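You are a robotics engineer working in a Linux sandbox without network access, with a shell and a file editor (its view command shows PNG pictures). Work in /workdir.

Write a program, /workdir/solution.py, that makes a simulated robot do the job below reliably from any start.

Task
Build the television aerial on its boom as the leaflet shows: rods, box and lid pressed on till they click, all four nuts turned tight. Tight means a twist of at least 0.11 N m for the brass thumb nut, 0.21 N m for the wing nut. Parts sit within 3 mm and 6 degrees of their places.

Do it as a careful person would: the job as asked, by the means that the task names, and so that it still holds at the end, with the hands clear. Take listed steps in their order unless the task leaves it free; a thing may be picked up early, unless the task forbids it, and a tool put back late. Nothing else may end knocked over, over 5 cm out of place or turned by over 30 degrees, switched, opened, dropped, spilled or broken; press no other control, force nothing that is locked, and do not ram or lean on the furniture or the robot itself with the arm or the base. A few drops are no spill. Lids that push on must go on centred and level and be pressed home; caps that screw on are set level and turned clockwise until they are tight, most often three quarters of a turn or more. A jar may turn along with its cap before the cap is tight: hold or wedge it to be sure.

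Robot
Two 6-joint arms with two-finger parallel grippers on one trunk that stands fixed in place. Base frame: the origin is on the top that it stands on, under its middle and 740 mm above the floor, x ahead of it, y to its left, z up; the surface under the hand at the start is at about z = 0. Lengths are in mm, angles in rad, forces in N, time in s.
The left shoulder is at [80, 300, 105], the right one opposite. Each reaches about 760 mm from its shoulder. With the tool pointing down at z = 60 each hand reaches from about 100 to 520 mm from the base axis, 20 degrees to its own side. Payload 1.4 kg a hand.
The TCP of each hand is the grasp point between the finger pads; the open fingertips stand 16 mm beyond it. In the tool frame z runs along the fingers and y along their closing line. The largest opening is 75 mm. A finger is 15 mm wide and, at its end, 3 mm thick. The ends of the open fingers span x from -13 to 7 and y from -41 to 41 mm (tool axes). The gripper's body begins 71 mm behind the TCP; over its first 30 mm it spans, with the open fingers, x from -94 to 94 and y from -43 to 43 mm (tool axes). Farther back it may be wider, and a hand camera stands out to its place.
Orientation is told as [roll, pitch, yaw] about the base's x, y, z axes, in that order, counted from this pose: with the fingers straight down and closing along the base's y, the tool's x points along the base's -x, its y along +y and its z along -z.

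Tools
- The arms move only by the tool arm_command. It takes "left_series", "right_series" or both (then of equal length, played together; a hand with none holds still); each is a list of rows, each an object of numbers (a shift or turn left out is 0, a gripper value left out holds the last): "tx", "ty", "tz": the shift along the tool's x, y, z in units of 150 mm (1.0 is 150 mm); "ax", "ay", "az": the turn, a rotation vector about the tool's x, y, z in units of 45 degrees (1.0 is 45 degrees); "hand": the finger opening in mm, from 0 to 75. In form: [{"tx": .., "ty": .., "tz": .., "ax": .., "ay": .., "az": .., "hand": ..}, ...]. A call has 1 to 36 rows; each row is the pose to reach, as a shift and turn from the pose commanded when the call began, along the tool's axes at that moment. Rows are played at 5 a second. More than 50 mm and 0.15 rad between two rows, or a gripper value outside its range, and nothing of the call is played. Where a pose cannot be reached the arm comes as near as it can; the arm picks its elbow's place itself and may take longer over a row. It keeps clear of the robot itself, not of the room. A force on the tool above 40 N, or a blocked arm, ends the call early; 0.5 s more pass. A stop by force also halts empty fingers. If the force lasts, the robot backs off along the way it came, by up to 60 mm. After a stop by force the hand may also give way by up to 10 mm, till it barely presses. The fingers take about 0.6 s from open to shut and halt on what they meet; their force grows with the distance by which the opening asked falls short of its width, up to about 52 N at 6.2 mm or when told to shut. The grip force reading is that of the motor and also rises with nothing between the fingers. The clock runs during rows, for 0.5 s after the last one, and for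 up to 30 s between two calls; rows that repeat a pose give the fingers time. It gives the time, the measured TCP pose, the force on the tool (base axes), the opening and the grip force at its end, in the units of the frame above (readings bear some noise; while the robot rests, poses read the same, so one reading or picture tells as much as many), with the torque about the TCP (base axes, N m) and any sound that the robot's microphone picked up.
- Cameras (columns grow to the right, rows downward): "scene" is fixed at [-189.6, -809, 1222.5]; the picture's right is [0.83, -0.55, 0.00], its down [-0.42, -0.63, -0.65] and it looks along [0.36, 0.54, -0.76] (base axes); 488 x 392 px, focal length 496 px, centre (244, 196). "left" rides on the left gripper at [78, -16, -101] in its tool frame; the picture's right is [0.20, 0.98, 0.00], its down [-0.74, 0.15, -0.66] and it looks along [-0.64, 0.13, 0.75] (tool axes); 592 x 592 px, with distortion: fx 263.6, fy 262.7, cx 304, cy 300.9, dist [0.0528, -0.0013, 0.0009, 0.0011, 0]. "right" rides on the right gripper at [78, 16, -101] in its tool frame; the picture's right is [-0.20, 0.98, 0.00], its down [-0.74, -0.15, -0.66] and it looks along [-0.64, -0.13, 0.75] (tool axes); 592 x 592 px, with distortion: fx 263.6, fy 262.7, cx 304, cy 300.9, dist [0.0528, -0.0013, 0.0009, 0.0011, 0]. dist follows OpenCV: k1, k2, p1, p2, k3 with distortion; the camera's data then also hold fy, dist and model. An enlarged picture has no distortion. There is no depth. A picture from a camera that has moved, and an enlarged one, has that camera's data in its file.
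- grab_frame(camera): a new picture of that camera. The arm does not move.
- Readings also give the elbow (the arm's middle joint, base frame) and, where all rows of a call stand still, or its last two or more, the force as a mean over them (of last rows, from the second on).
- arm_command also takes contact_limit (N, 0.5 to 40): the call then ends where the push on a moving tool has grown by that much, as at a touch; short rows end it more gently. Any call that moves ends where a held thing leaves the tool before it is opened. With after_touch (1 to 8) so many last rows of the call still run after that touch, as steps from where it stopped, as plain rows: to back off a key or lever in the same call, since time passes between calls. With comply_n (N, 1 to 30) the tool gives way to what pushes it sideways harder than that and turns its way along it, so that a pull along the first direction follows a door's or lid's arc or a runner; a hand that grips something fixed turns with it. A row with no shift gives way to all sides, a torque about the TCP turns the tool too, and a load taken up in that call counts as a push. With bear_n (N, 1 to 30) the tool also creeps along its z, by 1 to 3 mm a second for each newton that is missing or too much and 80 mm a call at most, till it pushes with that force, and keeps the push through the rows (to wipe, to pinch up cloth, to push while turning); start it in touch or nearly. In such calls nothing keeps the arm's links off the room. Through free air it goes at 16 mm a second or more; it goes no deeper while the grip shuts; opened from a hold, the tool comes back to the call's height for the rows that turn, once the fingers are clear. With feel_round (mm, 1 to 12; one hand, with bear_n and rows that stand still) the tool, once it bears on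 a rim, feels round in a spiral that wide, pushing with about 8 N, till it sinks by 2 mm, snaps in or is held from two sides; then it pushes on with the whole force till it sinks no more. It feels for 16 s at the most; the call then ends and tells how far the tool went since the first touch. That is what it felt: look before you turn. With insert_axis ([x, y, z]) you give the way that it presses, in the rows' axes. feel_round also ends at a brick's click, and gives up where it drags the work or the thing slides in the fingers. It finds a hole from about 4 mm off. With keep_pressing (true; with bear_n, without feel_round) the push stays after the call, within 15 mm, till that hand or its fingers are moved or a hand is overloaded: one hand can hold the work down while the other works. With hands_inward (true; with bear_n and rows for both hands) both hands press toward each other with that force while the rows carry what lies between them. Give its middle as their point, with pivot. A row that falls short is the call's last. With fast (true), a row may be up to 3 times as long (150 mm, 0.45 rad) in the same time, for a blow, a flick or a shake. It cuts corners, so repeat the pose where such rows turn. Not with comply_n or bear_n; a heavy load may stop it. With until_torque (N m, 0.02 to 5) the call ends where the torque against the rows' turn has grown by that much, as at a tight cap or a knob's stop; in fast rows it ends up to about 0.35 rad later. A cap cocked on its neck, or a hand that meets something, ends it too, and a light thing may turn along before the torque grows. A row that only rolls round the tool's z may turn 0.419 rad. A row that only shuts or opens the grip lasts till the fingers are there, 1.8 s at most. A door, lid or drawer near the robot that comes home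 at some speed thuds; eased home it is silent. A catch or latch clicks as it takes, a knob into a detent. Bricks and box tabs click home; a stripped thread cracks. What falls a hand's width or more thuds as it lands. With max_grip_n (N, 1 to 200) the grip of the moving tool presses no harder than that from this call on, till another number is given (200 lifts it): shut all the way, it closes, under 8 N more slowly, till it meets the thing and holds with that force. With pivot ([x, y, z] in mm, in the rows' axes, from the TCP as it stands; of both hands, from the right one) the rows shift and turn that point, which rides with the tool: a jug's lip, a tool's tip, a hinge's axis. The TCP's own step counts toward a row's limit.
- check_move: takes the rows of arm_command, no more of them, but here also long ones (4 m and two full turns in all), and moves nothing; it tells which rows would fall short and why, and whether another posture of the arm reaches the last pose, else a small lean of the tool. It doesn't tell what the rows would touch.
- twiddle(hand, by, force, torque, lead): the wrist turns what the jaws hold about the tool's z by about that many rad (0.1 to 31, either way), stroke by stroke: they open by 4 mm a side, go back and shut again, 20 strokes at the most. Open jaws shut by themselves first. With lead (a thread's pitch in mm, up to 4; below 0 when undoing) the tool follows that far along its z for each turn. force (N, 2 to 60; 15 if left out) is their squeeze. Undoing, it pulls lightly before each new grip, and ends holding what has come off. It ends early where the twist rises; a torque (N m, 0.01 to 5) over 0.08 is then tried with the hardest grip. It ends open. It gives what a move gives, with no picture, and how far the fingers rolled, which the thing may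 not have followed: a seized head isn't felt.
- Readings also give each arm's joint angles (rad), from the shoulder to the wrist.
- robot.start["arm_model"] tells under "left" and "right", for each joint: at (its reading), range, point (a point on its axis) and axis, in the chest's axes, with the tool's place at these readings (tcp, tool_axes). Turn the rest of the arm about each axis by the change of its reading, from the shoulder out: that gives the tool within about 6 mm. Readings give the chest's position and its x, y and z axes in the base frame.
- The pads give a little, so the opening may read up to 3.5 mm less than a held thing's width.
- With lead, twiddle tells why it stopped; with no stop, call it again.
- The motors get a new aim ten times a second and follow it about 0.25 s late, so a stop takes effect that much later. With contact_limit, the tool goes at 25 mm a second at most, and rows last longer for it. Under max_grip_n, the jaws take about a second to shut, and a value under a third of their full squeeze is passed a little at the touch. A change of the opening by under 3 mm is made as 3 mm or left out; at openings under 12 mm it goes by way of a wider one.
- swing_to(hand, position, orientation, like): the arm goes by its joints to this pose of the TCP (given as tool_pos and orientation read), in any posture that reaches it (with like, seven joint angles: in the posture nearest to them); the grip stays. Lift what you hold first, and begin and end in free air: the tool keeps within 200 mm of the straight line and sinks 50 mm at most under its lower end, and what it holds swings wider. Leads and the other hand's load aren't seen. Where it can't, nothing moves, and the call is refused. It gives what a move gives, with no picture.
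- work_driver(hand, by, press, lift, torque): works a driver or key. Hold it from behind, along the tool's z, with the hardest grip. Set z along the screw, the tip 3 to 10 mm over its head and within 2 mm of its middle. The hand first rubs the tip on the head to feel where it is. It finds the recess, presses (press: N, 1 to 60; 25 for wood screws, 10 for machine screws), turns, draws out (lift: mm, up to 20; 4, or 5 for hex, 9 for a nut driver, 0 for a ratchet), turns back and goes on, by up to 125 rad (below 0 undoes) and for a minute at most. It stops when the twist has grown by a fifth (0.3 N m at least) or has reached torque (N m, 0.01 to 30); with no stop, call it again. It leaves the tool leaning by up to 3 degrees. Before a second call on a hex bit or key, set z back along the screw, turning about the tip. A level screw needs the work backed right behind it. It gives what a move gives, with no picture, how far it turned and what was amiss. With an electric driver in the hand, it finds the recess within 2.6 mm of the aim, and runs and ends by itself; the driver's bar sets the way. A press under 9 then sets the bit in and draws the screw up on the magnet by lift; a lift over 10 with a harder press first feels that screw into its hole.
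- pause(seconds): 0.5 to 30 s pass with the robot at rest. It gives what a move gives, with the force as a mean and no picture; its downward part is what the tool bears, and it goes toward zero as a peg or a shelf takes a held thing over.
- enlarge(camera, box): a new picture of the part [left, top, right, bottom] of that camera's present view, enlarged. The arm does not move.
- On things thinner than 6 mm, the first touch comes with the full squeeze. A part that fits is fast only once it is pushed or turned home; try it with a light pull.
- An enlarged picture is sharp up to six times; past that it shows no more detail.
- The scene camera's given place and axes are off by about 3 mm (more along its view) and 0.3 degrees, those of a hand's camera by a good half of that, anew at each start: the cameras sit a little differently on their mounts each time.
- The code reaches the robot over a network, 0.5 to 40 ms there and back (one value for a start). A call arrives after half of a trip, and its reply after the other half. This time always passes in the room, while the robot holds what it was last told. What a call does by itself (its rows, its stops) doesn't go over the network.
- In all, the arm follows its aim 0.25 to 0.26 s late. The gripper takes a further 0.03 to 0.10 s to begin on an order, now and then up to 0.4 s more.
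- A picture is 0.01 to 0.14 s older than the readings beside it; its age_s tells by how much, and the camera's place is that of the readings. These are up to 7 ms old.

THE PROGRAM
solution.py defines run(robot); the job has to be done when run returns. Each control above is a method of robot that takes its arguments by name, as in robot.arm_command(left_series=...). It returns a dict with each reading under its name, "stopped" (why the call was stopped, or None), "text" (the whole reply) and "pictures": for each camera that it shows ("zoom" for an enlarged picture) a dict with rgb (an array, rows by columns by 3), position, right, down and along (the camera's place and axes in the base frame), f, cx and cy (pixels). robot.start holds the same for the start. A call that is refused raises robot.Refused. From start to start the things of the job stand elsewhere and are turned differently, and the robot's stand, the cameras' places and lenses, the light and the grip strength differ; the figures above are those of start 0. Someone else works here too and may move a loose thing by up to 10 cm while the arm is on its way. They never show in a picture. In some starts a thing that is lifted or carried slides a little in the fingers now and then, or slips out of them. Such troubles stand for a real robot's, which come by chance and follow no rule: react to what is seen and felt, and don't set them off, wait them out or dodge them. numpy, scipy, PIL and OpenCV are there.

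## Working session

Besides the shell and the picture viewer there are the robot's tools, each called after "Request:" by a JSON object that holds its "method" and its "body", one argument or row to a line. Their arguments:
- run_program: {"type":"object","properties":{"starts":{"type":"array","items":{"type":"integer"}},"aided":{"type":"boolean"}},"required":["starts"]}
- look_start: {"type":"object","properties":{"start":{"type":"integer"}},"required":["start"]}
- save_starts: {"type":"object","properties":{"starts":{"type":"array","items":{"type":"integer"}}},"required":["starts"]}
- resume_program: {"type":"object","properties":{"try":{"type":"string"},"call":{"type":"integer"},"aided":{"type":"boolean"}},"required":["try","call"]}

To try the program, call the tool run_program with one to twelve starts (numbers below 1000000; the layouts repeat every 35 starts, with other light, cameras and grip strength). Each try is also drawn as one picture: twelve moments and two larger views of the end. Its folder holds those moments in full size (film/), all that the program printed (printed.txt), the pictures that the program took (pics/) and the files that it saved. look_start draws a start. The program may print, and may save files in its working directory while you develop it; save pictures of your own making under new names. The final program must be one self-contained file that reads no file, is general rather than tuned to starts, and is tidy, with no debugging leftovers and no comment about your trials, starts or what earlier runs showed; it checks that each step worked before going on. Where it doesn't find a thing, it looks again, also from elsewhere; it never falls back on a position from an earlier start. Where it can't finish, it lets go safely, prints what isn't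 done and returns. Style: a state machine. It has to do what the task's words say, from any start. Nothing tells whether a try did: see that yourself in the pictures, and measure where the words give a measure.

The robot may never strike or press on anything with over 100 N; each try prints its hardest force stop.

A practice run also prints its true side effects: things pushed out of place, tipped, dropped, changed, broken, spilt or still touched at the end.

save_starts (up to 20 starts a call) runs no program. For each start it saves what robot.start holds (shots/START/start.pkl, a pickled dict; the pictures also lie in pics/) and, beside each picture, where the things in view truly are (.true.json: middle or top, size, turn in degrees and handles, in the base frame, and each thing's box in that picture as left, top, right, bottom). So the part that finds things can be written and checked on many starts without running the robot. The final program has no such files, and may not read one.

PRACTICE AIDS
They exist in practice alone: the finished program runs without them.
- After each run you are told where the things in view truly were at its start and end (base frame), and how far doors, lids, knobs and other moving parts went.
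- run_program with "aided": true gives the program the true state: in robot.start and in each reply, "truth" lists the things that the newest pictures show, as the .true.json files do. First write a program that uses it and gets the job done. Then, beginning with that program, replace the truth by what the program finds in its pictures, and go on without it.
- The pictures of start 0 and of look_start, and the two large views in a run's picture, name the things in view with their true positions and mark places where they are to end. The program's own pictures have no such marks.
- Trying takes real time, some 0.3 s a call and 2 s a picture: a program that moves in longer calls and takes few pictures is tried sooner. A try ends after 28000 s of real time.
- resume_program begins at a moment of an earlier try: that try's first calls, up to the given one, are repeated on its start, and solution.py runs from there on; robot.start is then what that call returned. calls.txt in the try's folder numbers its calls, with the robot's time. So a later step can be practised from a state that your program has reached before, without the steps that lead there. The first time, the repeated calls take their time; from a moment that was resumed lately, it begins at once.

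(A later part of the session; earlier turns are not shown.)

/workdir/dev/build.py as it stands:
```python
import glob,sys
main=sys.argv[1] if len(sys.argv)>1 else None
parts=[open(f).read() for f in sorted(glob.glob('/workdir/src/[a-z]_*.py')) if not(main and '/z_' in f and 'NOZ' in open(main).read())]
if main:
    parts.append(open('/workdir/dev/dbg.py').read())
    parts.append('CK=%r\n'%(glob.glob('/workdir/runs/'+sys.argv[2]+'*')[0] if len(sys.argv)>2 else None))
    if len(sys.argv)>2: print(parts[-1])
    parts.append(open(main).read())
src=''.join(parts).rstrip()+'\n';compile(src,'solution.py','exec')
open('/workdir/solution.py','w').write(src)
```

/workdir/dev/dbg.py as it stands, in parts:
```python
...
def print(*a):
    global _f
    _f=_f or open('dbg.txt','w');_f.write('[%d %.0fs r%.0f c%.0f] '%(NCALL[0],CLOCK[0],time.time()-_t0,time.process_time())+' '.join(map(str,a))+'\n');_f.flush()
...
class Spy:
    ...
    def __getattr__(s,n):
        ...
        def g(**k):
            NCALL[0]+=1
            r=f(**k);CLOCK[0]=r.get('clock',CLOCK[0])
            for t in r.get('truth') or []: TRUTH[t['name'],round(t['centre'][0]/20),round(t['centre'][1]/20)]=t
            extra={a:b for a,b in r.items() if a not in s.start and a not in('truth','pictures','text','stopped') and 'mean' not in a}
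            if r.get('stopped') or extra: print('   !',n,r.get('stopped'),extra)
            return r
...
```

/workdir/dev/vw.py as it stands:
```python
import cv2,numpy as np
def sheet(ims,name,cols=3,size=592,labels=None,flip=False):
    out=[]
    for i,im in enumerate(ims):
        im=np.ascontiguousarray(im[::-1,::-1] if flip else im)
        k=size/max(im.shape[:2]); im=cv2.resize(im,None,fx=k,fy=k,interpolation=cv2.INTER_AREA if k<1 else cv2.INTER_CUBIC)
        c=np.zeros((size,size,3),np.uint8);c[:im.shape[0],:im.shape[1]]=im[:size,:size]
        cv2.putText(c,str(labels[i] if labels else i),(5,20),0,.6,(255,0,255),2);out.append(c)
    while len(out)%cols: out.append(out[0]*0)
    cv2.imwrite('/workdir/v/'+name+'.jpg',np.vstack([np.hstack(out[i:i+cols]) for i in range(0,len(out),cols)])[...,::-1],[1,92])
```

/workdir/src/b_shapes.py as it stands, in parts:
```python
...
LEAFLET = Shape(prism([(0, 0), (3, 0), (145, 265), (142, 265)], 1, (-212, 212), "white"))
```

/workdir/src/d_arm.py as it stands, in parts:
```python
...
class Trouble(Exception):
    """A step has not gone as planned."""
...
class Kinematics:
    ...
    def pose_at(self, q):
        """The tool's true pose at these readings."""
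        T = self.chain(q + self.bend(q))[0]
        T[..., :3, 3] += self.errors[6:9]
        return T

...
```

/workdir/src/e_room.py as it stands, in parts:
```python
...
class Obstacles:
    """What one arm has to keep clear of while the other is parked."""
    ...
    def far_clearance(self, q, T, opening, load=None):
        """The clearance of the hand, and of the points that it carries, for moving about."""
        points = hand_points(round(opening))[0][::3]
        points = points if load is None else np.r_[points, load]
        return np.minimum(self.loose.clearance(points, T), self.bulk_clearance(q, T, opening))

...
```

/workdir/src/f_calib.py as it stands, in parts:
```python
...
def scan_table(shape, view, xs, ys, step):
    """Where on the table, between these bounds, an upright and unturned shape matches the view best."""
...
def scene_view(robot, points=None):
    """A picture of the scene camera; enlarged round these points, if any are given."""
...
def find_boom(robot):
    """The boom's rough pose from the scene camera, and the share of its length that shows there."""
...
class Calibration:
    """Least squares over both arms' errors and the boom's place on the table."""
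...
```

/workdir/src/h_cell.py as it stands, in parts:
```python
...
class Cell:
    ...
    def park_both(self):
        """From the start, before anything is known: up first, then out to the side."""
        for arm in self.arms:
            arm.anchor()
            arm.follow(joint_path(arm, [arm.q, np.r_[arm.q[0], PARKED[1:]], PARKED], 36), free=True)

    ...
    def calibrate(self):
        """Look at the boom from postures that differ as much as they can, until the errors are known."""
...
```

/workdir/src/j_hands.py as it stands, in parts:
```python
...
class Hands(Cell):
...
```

```bash
cd /workdir; cat runs/017_start4/dbg.txt; cat runs/017_start0/dbg.txt runs/017_start18/dbg.txt; ls runs/017_start4/pics | head -30 | tr '\n' ' '
```

```text
[2 6s r3 c1]    ! arm_command None {"left joints allow a turn about the tool's z of": [2.094, -2.094]}
[4 12s r5 c1]    ! arm_command None {"right joints allow a turn about the tool's z of": [2.094, -2.094]}
[5 12s r6 c1]    ! grab_frame None {'taken': ''}
[6 12s r6 c1]    ! enlarge None {'1.82 times; it has an f, cx and cy of its own': ''}
[6 12s r6 c1] boom [ 315.5 -182.     0. ] 1.0
[7 12s r6 c1]    ! grab_frame None {'taken': ''}
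[7 12s r7 c2] leaf [ 572.88 -184.68    0.  ] 0.8100065396229426
[8 18s r10 c2]    ! arm_command None {"left joints allow a turn about the tool's z of": [3.665, -0.524]}
[9 18s r10 c2]    ! grab_frame None {'taken': ''}
[10 22s r13 c2]    ! arm_command None {"left joints allow a turn about the tool's z of": [2.618, -1.571]}
[11 23s r13 c2]    ! arm_command None {"left joints allow a turn about the tool's z of": [2.618, -1.571]}
[12 23s r14 c2]    ! enlarge None {'2.37 times; it has an f, cx and cy of its own': ''}
[13 23s r15 c3]    ! grab_frame None {'taken': ''}
[14 26s r16 c3]    ! arm_command None {"left joints allow a turn about the tool's z of": [1.222, -0.698]}
[15 26s r17 c3]    ! grab_frame None {'taken': ''}
[16 30s r19 c3]    ! arm_command None {"left joints allow a turn about the tool's z of": [4.363, 0.0]}
[17 30s r20 c3]    ! grab_frame None {'taken': ''}
[18 38s r23 c3]    ! arm_command None {"left joints allow a turn about the tool's z of": [0.349, -0.175]}
[19 39s r24 c3]    ! arm_command None {"left joints allow a turn about the tool's z of": [0.175, -0.175]}
[20 39s r25 c3]    ! grab_frame None {'taken': ''}
[21 47s r29 c4]    ! arm_command None {"left joints allow a turn about the tool's z of": [3.665, -0.524]}
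[22 48s r30 c4]    ! arm_command None {"left joints allow a turn about the tool's z of": [3.665, -0.524]}
[23 48s r30 c4]    ! grab_frame None {'taken': ''}
[24 56s r35 c4]    ! arm_command None {"left joints allow a turn about the tool's z of": [0.873, -3.316]}
[25 56s r35 c4]    ! arm_command None {"left joints allow a turn about the tool's z of": [0.873, -3.316]}
[26 56s r36 c4]    ! grab_frame None {'taken': ''}
[27 64s r40 c4]    ! arm_command None {"left joints allow a turn about the tool's z of": [3.316, -0.873]}
[28 64s r41 c4]    ! grab_frame None {'taken': ''}
[29 66s r42 c4]    ! arm_command None {"left joints allow a turn about the tool's z of": [3.142, -1.047]}
[30 66s r42 c4]    ! grab_frame None {'taken': ''}
[31 68s r43 c4]    ! arm_command None {"left joints allow a turn about the tool's z of": [3.316, -0.873]}
[32 68s r44 c4]    ! grab_frame None {'taken': ''}
[33 69s r45 c5]    ! arm_command None {"left joints allow a turn about the tool's z of": [3.316, -1.047]}
[34 69s r45 c5]    ! grab_frame None {'taken': ''}
[35 71s r46 c5]    ! arm_command None {"left joints allow a turn about the tool's z of": [3.316, -0.873]}
[36 71s r46 c5]    ! grab_frame None {'taken': ''}
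[37 75s r48 c5]    ! arm_command None {"left joints allow a turn about the tool's z of": [2.793, -1.396]}
[38 75s r49 c5]    ! grab_frame None {'taken': ''}
[39 80s r52 c5]    ! arm_command None {"left joints allow a turn about the tool's z of": [0.349, -3.665]}
[40 80s r52 c5]    ! grab_frame None {'taken': ''}
[41 87s r56 c5]    ! arm_command None {"left joints allow a turn about the tool's z of": [2.443, -1.745]}
[42 87s r56 c5]    ! grab_frame None {'taken': ''}
[43 91s r58 c5]    ! arm_command None {"left joints allow a turn about the tool's z of": [0.349, -1.222]}
[44 91s r59 c5]    ! grab_frame None {'taken': ''}
[45 95s r60 c6]    ! arm_command None {"left joints allow a turn about the tool's z of": [2.269, -1.92]}
[46 95s r61 c6]    ! grab_frame None {'taken': ''}
[47 96s r62 c6]    ! arm_command None {"left joints allow a turn about the tool's z of": [2.443, -1.745]}
[48 96s r63 c6]    ! grab_frame None {'taken': ''}
[49 103s r66 c6]    ! arm_command None {"left joints allow a turn about the tool's z of": [0.349, -3.665]}
[50 103s r66 c6]    ! grab_frame None {'taken': ''}
[51 111s r70 c6]    ! arm_command None {"left joints allow a turn about the tool's z of": [3.316, -0.698]}
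[52 111s r71 c6]    ! grab_frame None {'taken': ''}
[53 113s r72 c6]    ! arm_command None {"left joints allow a turn about the tool's z of": [3.665, -0.524]}
[54 113s r72 c6]    ! grab_frame None {'taken': ''}
[2 6s r3 c1]    ! arm_command None {"left joints allow a turn about the tool's z of": [2.094, -2.094]}
[4 12s r5 c1]    ! arm_command None {"right joints allow a turn about the tool's z of": [2.094, -2.094]}
[5 12s r6 c1]    ! grab_frame None {'taken': ''}
[6 12s r6 c1]    ! enlarge None {'1.89 times; it has an f, cx and cy of its own': ''}
[6 12s r6 c1] boom [325.5  32.    0. ] 0.9958148134601102
[7 12s r6 c1]    ! grab_frame None {'taken': ''}
[7 12s r7 c1] leaf [575.11  20.86   0.  ] 0.9399056263764699
[8 17s r9 c2]    ! arm_command None {"left joints allow a turn about the tool's z of": [3.84, -0.873]}
[9 17s r10 c2]    ! grab_frame None {'taken': ''}
[10 21s r12 c2]    ! arm_command None {"left joints allow a turn about the tool's z of": [3.491, -0.698]}
[11 22s r13 c2]    ! arm_command None {"left joints allow a turn about the tool's z of": [3.491, -0.698]}
[12 22s r14 c2]    ! enlarge None {'2.37 times; it has an f, cx and cy of its own': ''}
[13 22s r14 c2]    ! grab_frame None {'taken': ''}
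[14 27s r16 c3]    ! arm_command None {"left joints allow a turn about the tool's z of": [2.793, -1.571]}
[15 27s r17 c3]    ! grab_frame None {'taken': ''}
[16 35s r21 c3]    ! arm_command None {"left joints allow a turn about the tool's z of": [1.222, -3.142]}
[17 36s r21 c3]    ! arm_command None {"left joints allow a turn about the tool's z of": [1.222, -3.142]}
[18 36s r22 c3]    ! grab_frame None {'taken': ''}
[19 40s r24 c3]    ! arm_command None {"left joints allow a turn about the tool's z of": [0.349, -1.047]}
[20 40s r25 c3]    ! grab_frame None {'taken': ''}
[21 45s r27 c3]    ! arm_command None {"left joints allow a turn about the tool's z of": [3.84, -0.873]}
[22 45s r28 c3]    ! grab_frame None {'taken': ''}
[23 53s r32 c4]    ! arm_command None {"left joints allow a turn about the tool's z of": [0.698, -3.665]}
[24 54s r32 c4]    ! arm_command None {"left joints allow a turn about the tool's z of": [0.698, -3.665]}
[25 54s r33 c4]    ! grab_frame None {'taken': ''}
[26 58s r35 c4]    ! arm_command None {"left joints allow a turn about the tool's z of": [2.094, -2.094]}
[27 58s r36 c4]    ! grab_frame None {'taken': ''}
[28 64s r38 c4]    ! arm_command None {"left joints allow a turn about the tool's z of": [1.92, -2.443]}
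[29 64s r39 c4]    ! grab_frame None {'taken': ''}
[30 68s r41 c4]    ! arm_command None {"left joints allow a turn about the tool's z of": [2.094, -2.094]}
[31 73s r43 c4]    ! arm_command None {"right joints allow a turn about the tool's z of": [1.745, -2.443]}
[32 74s r43 c4]    ! arm_command None {"right joints allow a turn about the tool's z of": [1.745, -2.443]}
[33 74s r44 c4]    ! enlarge None {'2.37 times; it has an f, cx and cy of its own': ''}
[34 74s r44 c4]    ! grab_frame None {'taken': ''}
[35 82s r48 c5]    ! arm_command None {"right joints allow a turn about the tool's z of": [3.665, -0.349]}
[36 82s r49 c5]    ! grab_frame None {'taken': ''}
[37 86s r50 c5]    ! arm_command None {"right joints allow a turn about the tool's z of": [3.142, -1.222]}
[38 86s r51 c5]    ! grab_frame None {'taken': ''}
[39 93s r55 c5]    ! arm_command None {"right joints allow a turn about the tool's z of": [1.396, -2.967]}
[40 93s r56 c5]    ! grab_frame None {'taken': ''}
[41 100s r59 c5]    ! arm_command None {"right joints allow a turn about the tool's z of": [0.349, -1.222]}
[42 100s r60 c5]    ! grab_frame None {'taken': ''}
[43 108s r63 c5]    ! arm_command None {"right joints allow a turn about the tool's z of": [0.698, -3.84]}
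[44 108s r63 c5]    ! grab_frame None {'taken': ''}
[45 115s r67 c6]    ! arm_command None {"right joints allow a turn about the tool's z of": [2.967, -1.396]}
[46 115s r67 c6]    ! grab_frame None {'taken': ''}
[47 120s r70 c6]    ! arm_command None {"right joints allow a turn about the tool's z of": [1.222, -0.349]}
[48 120s r70 c6]    ! grab_frame None {'taken': ''}
[48 120s r71 c6] boom [339.12  20.67   0.  ]
[49 128s r74 c6]    ! arm_command None {"right joints allow a turn about the tool's z of": [1.92, -2.269]}
[50 130s r75 c6]    ! arm_command None {"right joints allow a turn about the tool's z of": [2.094, -2.094]}
[51 135s r77 c6]    ! arm_command None {"left joints allow a turn about the tool's z of": [1.222, -3.142]}
[52 135s r77 c6]    ! enlarge None {'1.58 times; it has an f, cx and cy of its own': ''}
[53 139s r81 c8]    ! arm_command None {"left joints allow a turn about the tool's z of": [0.873, -3.316]}
[54 139s r81 c8]    ! enlarge None {'1.57 times; it has an f, cx and cy of its own': ''}
[55 142s r84 c9]    ! arm_command None {"left joints allow a turn about the tool's z of": [0.698, -3.316]}
[56 142s r85 c9]    ! enlarge None {'1.66 times; it has an f, cx and cy of its own': ''}
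[57 144s r87 c10]    ! arm_command None {"left joints allow a turn about the tool's z of": [0.698, -0.873]}
[58 144s r87 c10]    ! enlarge None {'1.89 times; it has an f, cx and cy of its own': ''}
[59 147s r89 c11]    ! arm_command None {"left joints allow a turn about the tool's z of": [0.698, -0.175]}
[60 147s r90 c11]    ! enlarge None {'1.96 times; it has an f, cx and cy of its own': ''}
[61 150s r91 c12]    ! arm_command None {"left joints allow a turn about the tool's z of": [0.524, -1.222]}
[62 150s r91 c12]    ! enlarge None {'1.54 times; it has an f, cx and cy of its own': ''}
[63 152s r94 c12]    ! arm_command None {"left joints allow a turn about the tool's z of": [0.524, -3.665]}
[64 152s r94 c12]    ! enlarge None {'1.55 times; it has an f, cx and cy of its own': ''}
[65 160s r99 c14]    ! arm_command None {"left joints allow a turn about the tool's z of": [2.094, -2.094]}
[66 168s r102 c14]    ! arm_command None {"right joints allow a turn about the tool's z of": [0.698, -3.316]}
[67 169s r103 c14]    ! arm_command None {"right joints allow a turn about the tool's z of": [0.698, -3.491]}
[68 169s r103 c14]    ! enlarge None {'1.62 times; it has an f, cx and cy of its own': ''}
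[69 171s r105 c14]    ! arm_command None {"right joints allow a turn about the tool's z of": [0.698, -0.349]}
[70 171s r105 c14]    ! enlarge None {'1.59 times; it has an f, cx and cy of its own': ''}
[71 174s r108 c15]    ! arm_command None {"right joints allow a turn about the tool's z of": [0.698, -3.316]}
[72 174s r109 c15]    ! enlarge None {'1.61 times; it has an f, cx and cy of its own': ''}
[73 177s r111 c16]    ! arm_command None {"right joints allow a turn about the tool's z of": [0.698, -0.349]}
[74 177s r112 c16]    ! enlarge None {'1.74 times; it has an f, cx and cy of its own': ''}
[75 180s r114 c18]    ! arm_command None {"right joints allow a turn about the tool's z of": [0.698, -3.316]}
[76 180s r115 c18]    ! enlarge None {'1.83 times; it has an f, cx and cy of its own': ''}
[77 184s r118 c20]    ! arm_command None {"right joints allow a turn about the tool's z of": [0.873, -3.316]}
[78 184s r119 c20]    ! enlarge None {'1.65 times; it has an f, cx and cy of its own': ''}
[79 187s r121 c21]    ! arm_command None {"right joints allow a turn about the tool's z of": [1.047, -3.142]}
[80 187s r122 c21]    ! enlarge None {'1.59 times; it has an f, cx and cy of its own': ''}
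[81 193s r125 c22]    ! arm_command None {"right joints allow a turn about the tool's z of": [2.094, -2.094]}
[82 201s r129 c22]    ! arm_command None {"left joints allow a turn about the tool's z of": [0.175, -0.524]}
[83 201s r129 c22]    ! enlarge None {'1.62 times; it has an f, cx and cy of its own': ''}
[84 203s r130 c22]    ! arm_command None {"left joints allow a turn about the tool's z of": [1.047, -0.524]}
[85 203s r131 c22]    ! enlarge None {'1.60 times; it has an f, cx and cy of its own': ''}
[86 206s r134 c23]    ! arm_command None {"left joints allow a turn about the tool's z of": [0.175, -0.524]}
[87 206s r135 c23]    ! enlarge None {'1.81 times; it has an f, cx and cy of its own': ''}
[88 210s r138 c25]    ! arm_command None {"left joints allow a turn about the tool's z of": [0.524, -0.349]}
[89 210s r138 c25]    ! enlarge None {'2.06 times; it has an f, cx and cy of its own': ''}
[90 218s r142 c25]    ! arm_command None {"left joints allow a turn about the tool's z of": [2.269, -1.92]}
[91 220s r143 c25]    ! arm_command None {"left joints allow a turn about the tool's z of": [2.094, -2.094]}
[92 224s r145 c25]    ! arm_command None {"right joints allow a turn about the tool's z of": [0.524, -0.175]}
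[93 224s r146 c25]    ! enlarge None {'1.65 times; it has an f, cx and cy of its own': ''}
[94 229s r150 c28]    ! arm_command None {"right joints allow a turn about the tool's z of": [0.873, -1.047]}
[95 229s r150 c28]    ! enlarge None {'1.64 times; it has an f, cx and cy of its own': ''}
[96 232s r153 c29]    ! arm_command None {"right joints allow a turn about the tool's z of": [1.047, -3.142]}
[97 232s r153 c29]    ! enlarge None {'1.62 times; it has an f, cx and cy of its own': ''}
[98 236s r156 c30]    ! arm_command None {"right joints allow a turn about the tool's z of": [2.094, -2.094]}
[99 244s r159 c30]    ! arm_command None {"left joints allow a turn about the tool's z of": [0.698, -0.873]}
[100 246s r160 c30]    ! arm_command None {"left joints allow a turn about the tool's z of": [0.349, -0.698]}
[102 248s r161 c30]    ! arm_command None {"left joints allow a turn about the tool's z of": [0.349, -0.698]}
[103 248s r161 c30]    ! enlarge None {'1.63 times; it has an f, cx and cy of its own': ''}
[103 248s r162 c31]      board [485.1  55.1  -0.1] tilt 2 score 0.66 
[103 248s r162 c31]      box base [463.8 291.4  14.9] tilt 1 score 0.67 
[103 248s r162 c31]      clamp block [236.1 439.1  12.8] tilt 1 score 0.76 
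[103 248s r162 c31]      dipole [499.4 510.2  17.2] tilt 14 score 0.74 
[103 248s r162 c31]      lid [501.5 165.4  11.5] tilt 0 score 0.89 
[103 248s r162 c31]      reflector [171.7 203.1   9.2] tilt 90 score 0.74 
[103 248s r162 c31]      rod [193.6   3.2   8.8] tilt 90 score 0.81 
[103 248s r162 c31]      rod [ 454.8 -269.1    6. ] tilt 90 score 0.60 
[103 248s r162 c31]      rod [ 426.8 -128.2    5.8] tilt 90 score 0.75 
[103 248s r162 c31]      rod [ 597.2 -437.7    4.2] tilt 90 score 0.65 
[103 248s r162 c31]      rod [ 590.2 -332.7    3.1] tilt 90 score 0.68 
[103 248s r162 c31]      rod [ 343.8 -391.6    7.7] tilt 90 score 0.79 
[103 248s r162 c31]      rod [ 201.5 -409.     7.6] tilt 90 score 0.66 
[103 248s r162 c31]      rod [ 206.5 -222.7    9. ] tilt 90 score 0.72 
[103 248s r162 c31]      strap [697.2 408.2   5.1] tilt 0 score 0.76 
[103 248s r162 c31]      thumb nut [491.4 -78.8   7.2] tilt 3 score 0.88 
[103 248s r162 c31]      thumb nut [ 267.  -122.8    9. ] tilt 1 score 0.60 
[103 248s r162 c31]      wing nut [417.5 166.2   5.9] tilt 109 score 0.57 
[103 248s r162 c31]      wing nut [ 494.5 -130.     5.8] tilt 109 score 0.77 
[2 6s r3 c1]    ! arm_command None {"left joints allow a turn about the tool's z of": [2.094, -2.094]}
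[4 12s r5 c1]    ! arm_command None {"right joints allow a turn about the tool's z of": [2.094, -2.094]}
[5 12s r5 c1]    ! grab_frame None {'taken': ''}
[6 12s r6 c1]    ! enlarge None {'3.25 times; it has an f, cx and cy of its own': ''}
[6 12s r6 c1] boom [334. -94.   0.] 0.6085950748728214
[7 12s r6 c1]    ! grab_frame None {'taken': ''}
[7 12s r7 c1] leaf [ 597.7  -101.28    0.  ] 0.789199319469432
[8 18s r9 c2]    ! arm_command None {"left joints allow a turn about the tool's z of": [3.665, -0.698]}
[9 18s r10 c2]    ! grab_frame None {'taken': ''}
[10 21s r12 c2]    ! arm_command None {"left joints allow a turn about the tool's z of": [2.443, -1.745]}
[11 22s r12 c2]    ! arm_command None {"left joints allow a turn about the tool's z of": [2.443, -1.745]}
[12 22s r13 c2]    ! enlarge None {'2.37 times; it has an f, cx and cy of its own': ''}
[13 22s r14 c2]    ! grab_frame None {'taken': ''}
[14 30s r17 c3]    ! arm_command None {"left joints allow a turn about the tool's z of": [0.524, -3.665]}
[15 30s r18 c3]    ! grab_frame None {'taken': ''}
[16 38s r22 c3]    ! arm_command None {"left joints allow a turn about the tool's z of": [3.491, -0.873]}
[17 38s r22 c3]    ! grab_frame None {'taken': ''}
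[18 45s r26 c3]    ! arm_command None {"left joints allow a turn about the tool's z of": [0.524, -0.349]}
[19 45s r27 c3]    ! grab_frame None {'taken': ''}
[20 53s r31 c3]    ! arm_command None {"left joints allow a turn about the tool's z of": [3.491, -0.873]}
[21 54s r31 c3]    ! arm_command None {"left joints allow a turn about the tool's z of": [3.665, -0.698]}
[22 54s r32 c3]    ! grab_frame None {'taken': ''}
[23 62s r36 c4]    ! arm_command None {"left joints allow a turn about the tool's z of": [1.047, -3.142]}
[24 64s r37 c4]    ! arm_command None {"left joints allow a turn about the tool's z of": [1.047, -3.316]}
[25 64s r37 c4]    ! grab_frame None {'taken': ''}
[26 72s r41 c4]    ! arm_command None {"left joints allow a turn about the tool's z of": [3.142, -1.047]}
[27 73s r41 c4]    ! arm_command None {"left joints allow a turn about the tool's z of": [3.142, -1.047]}
[28 73s r42 c4]    ! grab_frame None {'taken': ''}
[29 78s r44 c4]    ! arm_command None {"left joints allow a turn about the tool's z of": [0.873, -0.349]}
[30 78s r45 c4]    ! grab_frame None {'taken': ''}
[31 86s r48 c4]    ! arm_command None {"left joints allow a turn about the tool's z of": [2.269, -1.92]}
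[32 88s r49 c4]    ! arm_command None {"left joints allow a turn about the tool's z of": [2.094, -2.094]}
[33 94s r52 c4]    ! arm_command None {"right joints allow a turn about the tool's z of": [1.571, -2.443]}
[34 96s r53 c4]    ! arm_command None {"right joints allow a turn about the tool's z of": [1.571, -2.443]}
[35 96s r53 c4]    ! enlarge None {'2.37 times; it has an f, cx and cy of its own': ''}
[36 96s r54 c5]    ! grab_frame None {'taken': ''}
[37 100s r56 c5]    ! arm_command None {"right joints allow a turn about the tool's z of": [0.873, -3.84]}
[38 100s r57 c5]    ! grab_frame None {'taken': ''}
[39 108s r61 c5]    ! arm_command None {"right joints allow a turn about the tool's z of": [3.142, -1.047]}
[40 109s r61 c5]    ! arm_command None {"right joints allow a turn about the tool's z of": [3.142, -1.047]}
[41 109s r62 c5]    ! grab_frame None {'taken': ''}
[42 118s r66 c5]    ! arm_command None {"right joints allow a turn about the tool's z of": [1.396, -2.967]}
[43 119s r67 c5]    ! arm_command None {"right joints allow a turn about the tool's z of": [1.396, -2.967]}
[44 119s r68 c5]    ! grab_frame None {'taken': ''}
[45 126s r71 c6]    ! arm_command None {"right joints allow a turn about the tool's z of": [2.094, -2.094]}
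[46 126s r71 c6]    ! grab_frame None {'taken': ''}
[47 129s r73 c6]    ! arm_command None {"right joints allow a turn about the tool's z of": [2.967, -1.396]}
[48 129s r74 c6]    ! grab_frame None {'taken': ''}
[49 137s r77 c6]    ! arm_command None {"right joints allow a turn about the tool's z of": [0.698, -3.665]}
[50 137s r78 c6]    ! grab_frame None {'taken': ''}
[51 142s r80 c6]    ! arm_command None {"right joints allow a turn about the tool's z of": [1.571, -2.618]}
[52 142s r81 c6]    ! grab_frame None {'taken': ''}
[52 142s r81 c6] boom [320.35 -82.13   0.  ]
[53 150s r84 c6]    ! arm_command None {"right joints allow a turn about the tool's z of": [2.094, -2.094]}
[54 153s r86 c6]    ! arm_command None {"left joints allow a turn about the tool's z of": [1.396, -1.571]}
[55 153s r86 c6]    ! enlarge None {'1.58 times; it has an f, cx and cy of its own': ''}
[56 158s r89 c8]    ! arm_command None {"left joints allow a turn about the tool's z of": [3.665, -0.524]}
[57 158s r90 c8]    ! enlarge None {'1.58 times; it has an f, cx and cy of its own': ''}
[58 160s r92 c9]    ! arm_command None {"left joints allow a turn about the tool's z of": [3.316, -0.873]}
[59 160s r92 c9]    ! enlarge None {'1.62 times; it has an f, cx and cy of its own': ''}
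[60 162s r93 c9]    ! arm_command None {"left joints allow a turn about the tool's z of": [0.175, -0.524]}
[61 162s r94 c9]    ! enlarge None {'1.61 times; it has an f, cx and cy of its own': ''}
[62 164s r95 c9]    ! arm_command None {"left joints allow a turn about the tool's z of": [0.524, -0.524]}
[63 164s r95 c9]    ! enlarge None {'1.50 times; it has an f, cx and cy of its own': ''}
[64 167s r97 c10]    ! arm_command None {"left joints allow a turn about the tool's z of": [3.665, -0.524]}
[65 167s r98 c10]    ! enlarge None {'1.48 times; it has an f, cx and cy of its own': ''}
[66 169s r99 c10]    ! arm_command None {"left joints allow a turn about the tool's z of": [3.665, -0.698]}
[67 169s r99 c10]    ! enlarge None {'1.45 times; it has an f, cx and cy of its own': ''}
[68 174s r103 c11]    ! arm_command None {"left joints allow a turn about the tool's z of": [2.094, -2.094]}
[69 182s r106 c11]    ! arm_command None {"right joints allow a turn about the tool's z of": [0.698, -3.316]}
[70 183s r107 c11]    ! arm_command None {"right joints allow a turn about the tool's z of": [0.698, -3.316]}
[71 183s r107 c11]    ! enlarge None {'1.64 times; it has an f, cx and cy of its own': ''}
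[72 186s r110 c12]    ! arm_command None {"right joints allow a turn about the tool's z of": [0.873, -1.222]}
[73 186s r110 c12]    ! enlarge None {'1.60 times; it has an f, cx and cy of its own': ''}
[74 190s r115 c15]    ! arm_command None {"right joints allow a turn about the tool's z of": [0.873, -3.316]}
[75 190s r115 c15]    ! enlarge None {'1.59 times; it has an f, cx and cy of its own': ''}
[76 195s r121 c18]    ! arm_command None {"right joints allow a turn about the tool's z of": [0.698, -1.047]}
[77 195s r121 c18]    ! enlarge None {'1.75 times; it has an f, cx and cy of its own': ''}
[78 198s r123 c18]    ! arm_command None {"right joints allow a turn about the tool's z of": [0.873, -3.316]}
[79 198s r123 c18]    ! enlarge None {'1.89 times; it has an f, cx and cy of its own': ''}
[80 201s r127 c20]    ! arm_command None {"right joints allow a turn about the tool's z of": [1.047, -3.316]}
[81 201s r127 c20]    ! enlarge None {'1.70 times; it has an f, cx and cy of its own': ''}
[82 206s r130 c21]    ! arm_command None {"right joints allow a turn about the tool's z of": [1.571, -2.967]}
[83 206s r131 c21]    ! grab_frame None {'taken': ''}
[84 213s r136 c23]    ! arm_command None {"right joints allow a turn about the tool's z of": [2.094, -2.094]}
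[85 220s r139 c23]    ! arm_command None {"left joints allow a turn about the tool's z of": [3.491, -0.524]}
[86 222s r140 c23]    ! arm_command None {"left joints allow a turn about the tool's z of": [3.665, -0.524]}
[87 222s r141 c23]    ! enlarge None {'1.65 times; it has an f, cx and cy of its own': ''}
[88 233s r147 c26]    ! arm_command None {"left joints allow a turn about the tool's z of": [2.269, -1.92]}
[89 234s r148 c26]    ! arm_command None {"left joints allow a turn about the tool's z of": [2.094, -2.094]}
[90 238s r149 c26]    ! arm_command None {"right joints allow a turn about the tool's z of": [1.222, -3.142]}
[91 238s r150 c26]    ! enlarge None {'1.78 times; it has an f, cx and cy of its own': ''}
[92 243s r155 c29]    ! arm_command None {"right joints allow a turn about the tool's z of": [0.873, -3.316]}
[93 243s r155 c29]    ! enlarge None {'1.76 times; it has an f, cx and cy of its own': ''}
[94 246s r159 c31]    ! arm_command None {"right joints allow a turn about the tool's z of": [0.698, -0.175]}
[95 246s r159 c31]    ! enlarge None {'1.79 times; it has an f, cx and cy of its own': ''}
[96 249s r161 c32]    ! arm_command None {"right joints allow a turn about the tool's z of": [0.524, -0.175]}
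[97 249s r162 c32]    ! enlarge None {'1.60 times; it has an f, cx and cy of its own': ''}
[98 252s r163 c32]    ! arm_command None {"right joints allow a turn about the tool's z of": [0.873, -3.316]}
[99 252s r164 c32]    ! enlarge None {'1.60 times; it has an f, cx and cy of its own': ''}
[100 256s r168 c34]    ! arm_command None {"right joints allow a turn about the tool's z of": [1.047, -3.316]}
[101 256s r168 c34]    ! enlarge None {'1.56 times; it has an f, cx and cy of its own': ''}
[102 260s r172 c36]    ! arm_command None {"right joints allow a turn about the tool's z of": [1.571, -2.793]}
[103 260s r172 c36]    ! enlarge None {'1.60 times; it has an f, cx and cy of its own': ''}
[103 260s r172 c36]      board [182.7   1.6   2.4] tilt 0 score 0.94 
[103 260s r172 c36]      box base [503.2 223.2  14.2] tilt 1 score 0.81 
[103 260s r172 c36]      clamp block [412.  -49.2   9.5] tilt 0 score 0.67 
[103 260s r172 c36]      dipole [213.7 188.8  15.7] tilt 13 score 0.76 
[103 260s r172 c36]      lid [165.2 -75.   15.7] tilt 0 score 0.89 
[103 260s r172 c36]      reflector [309.9 408.9   6.6] tilt 90 score 0.63 
[103 260s r172 c36]      rod [ 251.4 -130.4    7.6] tilt 89 score 0.74 
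[103 260s r172 c36]      rod [ 216.3 -381.3    7.2] tilt 89 score 0.71 
[103 260s r172 c36]      rod [ 412.4 -263.3    6.5] tilt 90 score 0.61 
[103 260s r172 c36]      rod [ 482.6 -371.7    7.1] tilt 89 score 0.82 
[103 260s r172 c36]      rod [ 412.2 -468.7    6.2] tilt 90 score 0.80 
[103 260s r172 c36]      rod [ 624.6 -395.3    5.8] tilt 90 score 0.79 
[103 260s r172 c36]      rod [ 205.3 -560.2    6.5] tilt 90 score 0.81 
[103 260s r172 c36]      rod [ 292.6 -536.4    6.5] tilt 90 score 0.88 
[103 260s r172 c36]      strap [448.6  70.4   6. ] tilt 0 score 0.84 
[103 260s r172 c36]      thumb nut [252.2  56.2  10.7] tilt 1 score 0.85 
[103 260s r172 c36]      thumb nut [ 130.9 -144.6   10.9] tilt 1 score 0.68 
[103 260s r172 c36]      wing nut [459.7 142.5   5.9] tilt 108 score 0.65 
[103 260s r172 c36]      wing nut [471.3 -78.1   5.9] tilt 108 score 0.65 
000_left.json 000_left.png 000_right.json 000_right.png 000_scene.json 000_scene.png 007_scene.json 007_scene.png 008_zoom.json 008_zoom.png 009_scene.json 009_scene.png 012_left.json 012_left.png 016_zoom.json 016_zoom.png 017_left.json 017_left.png 019_left.json 019_left.png 022_left.json 022_left.png 026_left.json 026_left.png 030_left.json 030_left.png 034_left.json 034_left.png 037_left.json 037_left.png 
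```

View /workdir/runs/017_start4/film.png

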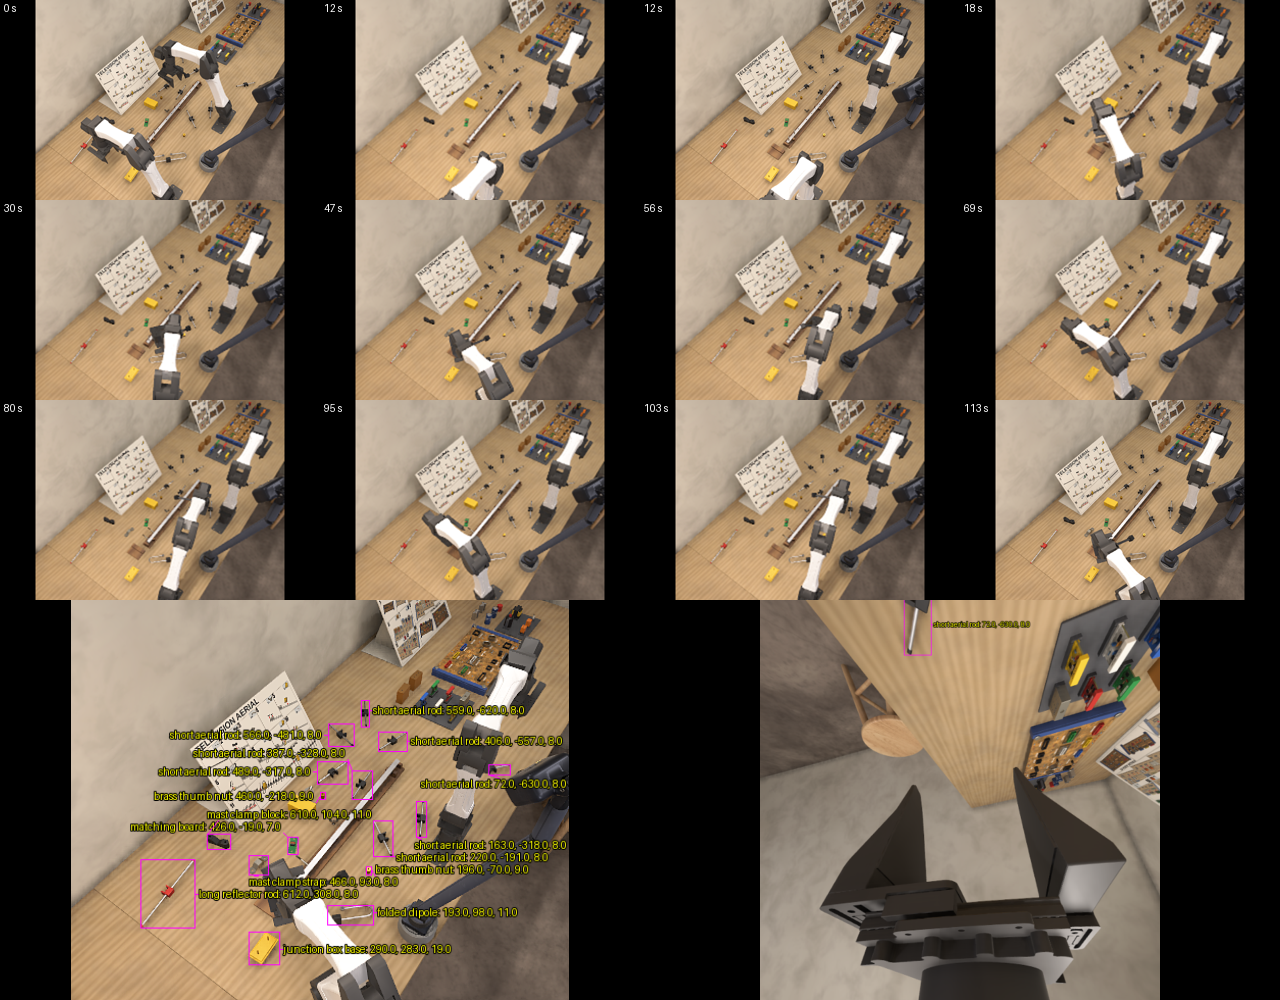

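```bash
cd /workdir; export OMP_NUM_THREADS=1; sed -i "s/extra={a:b for a,b in r.items() if a not in s.start and a not in('truth','pictures','text','stopped') and 'mean' not in a}/extra={a:b for a,b in r.items() if a not in s.start and a not in('truth','pictures','text','stopped','taken') and not any(w in a for w in('mean','allow a turn','times; it'))}/" dev/dbg.py; python - <<'E'
import sys,glob,cv2;sys.path.insert(0,'dev')
from vw import sheet
fs=sorted(glob.glob('runs/017_start4/pics/*_left.png'))[1:13]
sheet([cv2.imread(f)[...,::-1] for f in fs],'a',4,400,[f[-12:] for f in fs])
E
```

```text
(no output)
```

View /workdir/v/a.jpg

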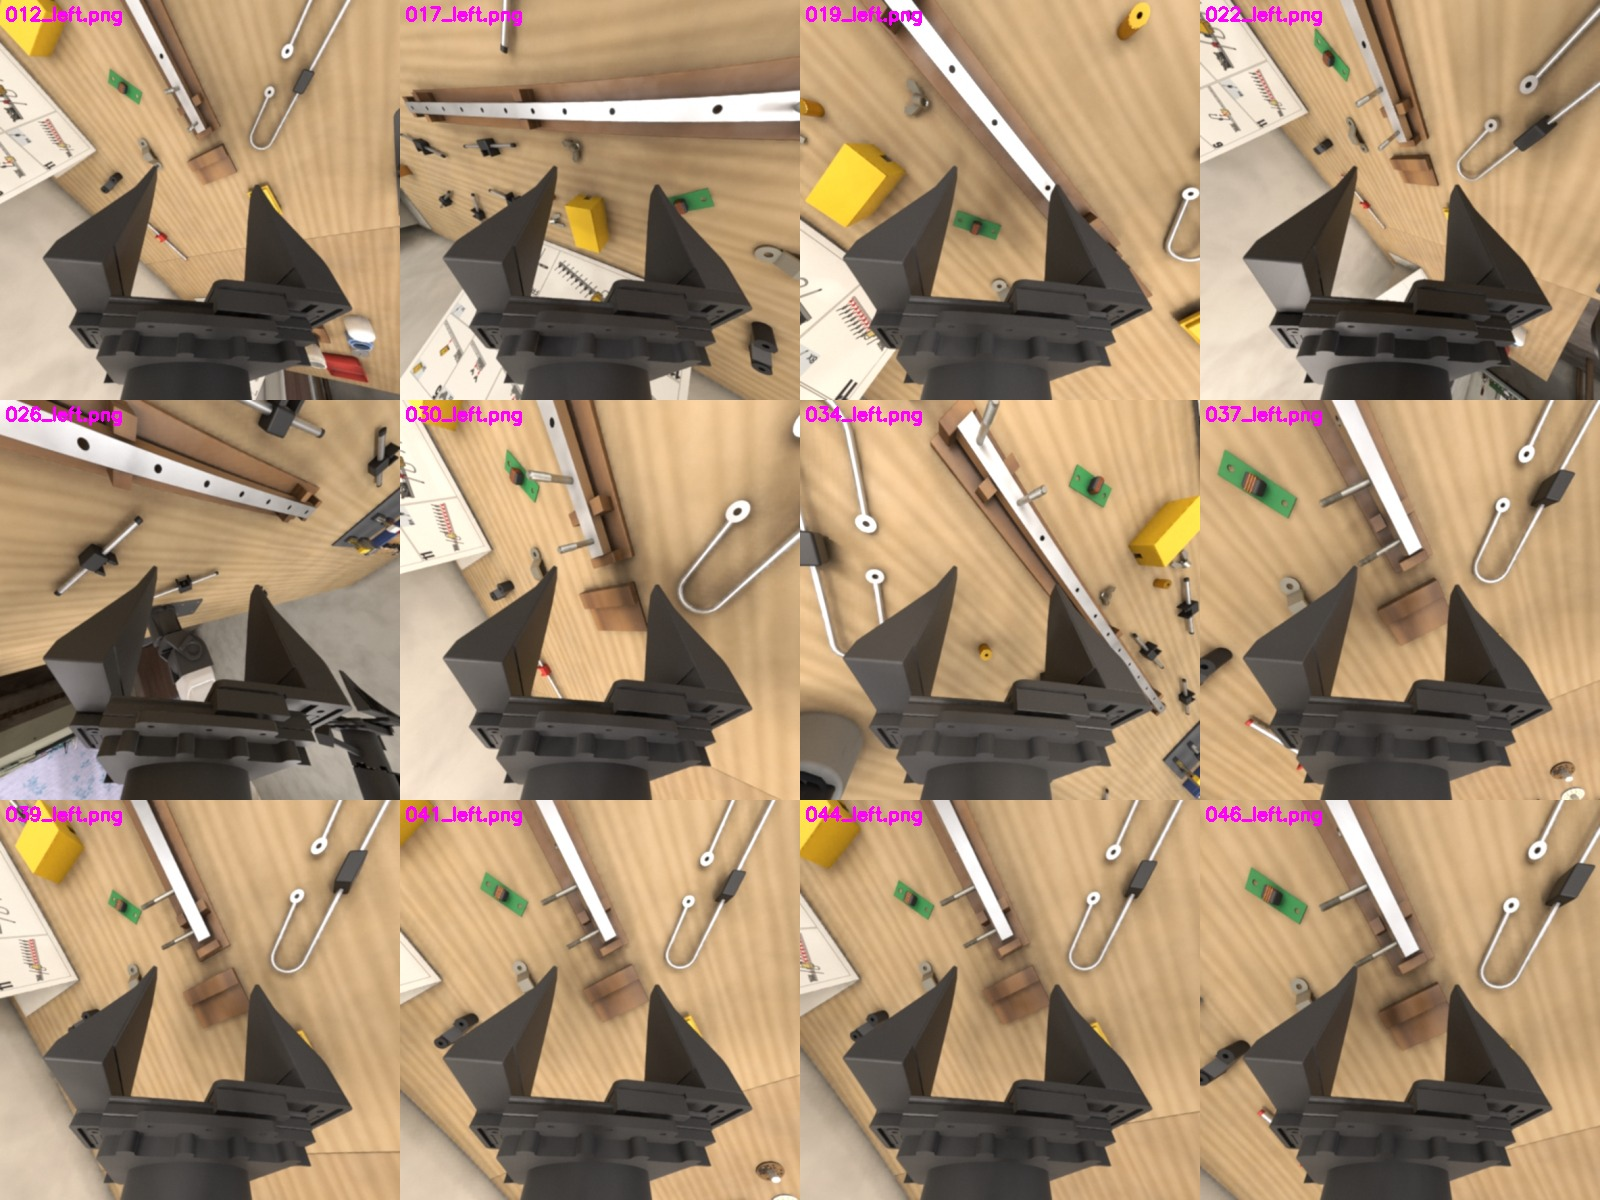

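```bash
cd /workdir; export OMP_NUM_THREADS=1; cat > dev/m2.py <<'E'
# NOZ
def run(robot):
    robot=Spy(robot);cell=Hands(robot);cell.park_both();log=[]
    cell.boom,sc=find_boom(robot);print('boom',cell.boom[:3,3],sc)
    cell.leaflet,sc=scan_table(LEAFLET,scene_view(robot),(520,650),(-550,550),6);print('leaf',cell.leaflet[:3,3],sc)
    way=Obstacles.way_to
    def way2(self,goal,opening,load=None):
        p=way(self,goal,opening,load);a=self.arm;P=np.r_[[a.q],p];c=self.far_clearance(P,a.pose_at(P),opening)
        log.append((NCALL[0],P,a.errors.copy(),cell.boom.copy()));print('way',len(p),'clear',c.round().astype(int).tolist(),'boom',cell.boom[:2,3]);return p
    Obstacles.way_to=way2
    sight=Calibration.sight
    def sight2(self,arm,view):
        ok=sight(self,arm,view);print('sight',ok,arm.q.round(2),'miss',((arm.q-log[-1][1][-1])*1e3).round())
        if NCALL[0]>29: raise Trouble('enough')
        return ok
    Calibration.sight=sight2
    try: cell.calibrate()
    except Trouble: pass
    pickle.dump(log,open('log.pkl','wb'))
E
python dev/build.py dev/m2.py
```

```text
(no output)
```

Request:
{"method": "run_program", "body": {
  "starts": [4],
  "aided": true
}}

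```text
start 4: the program ran to its end; ended at 77 s after 31 calls; force stops 0; side effects: none; picture: runs/018_start4/film.png
truly, at the start (base frame, mm): folded dipole middle [193.0, 98.0, 11.0], turned -46.0 degrees; matching board middle [426.0, -19.0, 7.0], turned 29.0 degrees; mast clamp block middle [610.0, 104.0, 11.0], turned 12.0 degrees; mast clamp strap middle [466.0, 93.0, 8.0], turned -93.0 degrees; short aerial rod middle [559.0, -620.0, 8.0], turned -145.0 degrees; short aerial rod middle [163.0, -318.0, 8.0], turned -155.0 degrees; short aerial rod middle [72.0, -630.0, 8.0], turned -40.0 degrees; short aerial rod middle [489.0, -317.0, 8.0], turned -11.0 degrees; short aerial rod middle [406.0, -557.0, 8.0], turned 165.0 degrees; short aerial rod middle [220.0, -191.0, 8.0], turned 55.0 degrees; short aerial rod middle [387.0, -328.0, 8.0], turned -174.0 degrees; long reflector rod middle [612.0, 308.0, 8.0], turned -172.0 degrees; junction box base middle [290.0, 283.0, 19.0], turned 4.0 degrees; brass thumb nut middle [460.0, -218.0, 9.0], turned 5.0 degrees; brass thumb nut middle [196.0, -70.0, 9.0], turned 14.0 degrees; junction box lid middle [481.0, -138.0, 18.0], turned 95.0 degrees
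truly, at the end (base frame, mm): folded dipole middle [193.0, 98.0, 11.0], turned -46.0 degrees; matching board middle [426.0, -19.0, 7.0], turned 29.0 degrees; mast clamp block middle [610.0, 104.0, 11.0], turned 12.0 degrees; mast clamp strap middle [466.0, 93.0, 8.0], turned -93.0 degrees; short aerial rod middle [559.0, -620.0, 8.0], turned -145.0 degrees; short aerial rod middle [163.0, -318.0, 8.0], turned -155.0 degrees; short aerial rod middle [72.0, -630.0, 8.0], turned -40.0 degrees; short aerial rod middle [566.0, -481.0, 8.0], turned 73.0 degrees; short aerial rod middle [489.0, -317.0, 8.0], turned -11.0 degrees; short aerial rod middle [406.0, -557.0, 8.0], turned 165.0 degrees; short aerial rod middle [220.0, -191.0, 8.0], turned 55.0 degrees; short aerial rod middle [387.0, -328.0, 8.0], turned -174.0 degrees; long reflector rod middle [612.0, 308.0, 8.0], turned -172.0 degrees; junction box base middle [290.0, 283.0, 19.0], turned 4.0 degrees; brass thumb nut middle [460.0, -218.0, 9.0], turned 5.0 degrees; junction box lid middle [481.0, -138.0, 18.0], turned 95.0 degrees
```

```bash
cd /workdir; cat runs/018_start4/dbg.txt
```

```text
[6 12s r6 c1] boom [ 315.5 -182.     0. ] 1.0
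[7 12s r7 c2] leaf [ 572.88 -184.69    0.  ] 0.8099943776925405
[7 12s r7 c2] way 21 clear [106, 100, 94, 88, 83, 78, 73, 78, 130, 162, 228, 225, 222, 219, 216, 214, 212, 210, 208, 206, 199, 151] boom [ 315.5 -182. ]
[9 18s r11 c3] way 11 clear [143, 140, 180, 136, 104, 107, 122, 130, 121, 102, 81, 59] boom [ 315.5 -182. ]
[13 24s r14 c3] sight True [0.66 0.9  0.72 1.35 1.09 0.43] miss [ 0. -6.  6. -9. -2. -2.]
[13 24s r14 c3] way 12 clear [63, 74, 83, 91, 96, 84, 57, 36, 18, 55, 54, 32, 28] boom [ 325.86 -180.55]
[15 27s r16 c3] sight True [ 0.39 -0.35  2.45  0.46  1.35  1.37] miss [ 8.  2.  1. -3.  1.  5.]
[15 27s r16 c3] way 35 clear [19, 50, 51, 53, 62, 67, 65, 62, 54, 23, 16, 18, 24, 36, 51, 67, 86, 97, 84, 95, 95, 93, 89, 84, 73, 77, 90, 88, 86, 84, 82, 80, 78, 76, 74, 72] boom [ 326.97 -178.18]
[18 36s r21 c3] sight True [ 1.32  0.71  1.12  0.71  1.67 -1.55] miss [-2.  5. -1.  5. -1. -1.]
[18 36s r21 c3] way 35 clear [68, 71, 74, 77, 80, 83, 86, 89, 92, 95, 98, 100, 103, 106, 109, 112, 114, 117, 120, 122, 125, 127, 127, 127, 126, 125, 124, 123, 122, 121, 120, 119, 118, 117, 116, 115] boom [ 326.24 -178.08]
[21 45s r25 c3] sight True [ 1.05 -0.35  2.11  1.05  2.08  1.98] miss [-4. -6.  4. -1.  1. -2.]
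[21 45s r26 c3] way 32 clear [115, 112, 110, 109, 108, 107, 106, 106, 106, 106, 104, 101, 97, 93, 90, 88, 85, 83, 81, 79, 78, 76, 75, 74, 73, 72, 71, 70, 69, 69, 68, 66, -293] boom [ 326.6  -178.24]
[23 52s r29 c4] sight True [ 1.3   0.32  1.74  1.03  2.06 -1.12] miss [-2.  1. -4.  1. -3.  4.]
[23 52s r29 c4] way 38 clear [65, 66, 67, 68, 65, 66, 68, 69, 55, 29, 30, 38, 53, 67, 81, 97, 104, 107, 115, 120, 125, 133, 140, 145, 150, 155, 161, 167, 174, 180, 187, 187, 186, 185, 185, 167, 145, 122, 98] boom [ 326.66 -178.32]
[26 62s r33 c4] sight True [0.08 0.06 1.94 1.07 0.97 0.94] miss [-9.  5.  7.  4. -5.  1.]
[26 62s r34 c4] way 35 clear [97, 92, 90, 82, 81, 64, 64, 64, 79, 91, 84, 83, 54, 52, 53, 62, 67, 85, 85, 83, 80, 72, 75, 73, 71, 69, 67, 65, 63, 62, 60, 59, 61, 80, 83, 88] boom [ 326.51 -178.16]
[29 70s r37 c4] sight True [ 1.11  0.96  0.53  1.2   1.16 -1.74] miss [  3.  23. -32.  13.   3.  -1.]
[29 70s r37 c4] way 28 clear [84, 90, 96, 100, 103, 107, 110, 114, 117, 120, 123, 125, 127, 129, 130, 131, 138, 151, 152, 152, 152, 152, 152, 151, 148, 144, 140, 135, 130] boom [ 326.71 -178.07]
[31 77s r41 c4] sight True [ 1.06 -0.32  2.07  0.9   2.11  1.07] miss [-3. -2.  2.  1. -3. -2.]
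```

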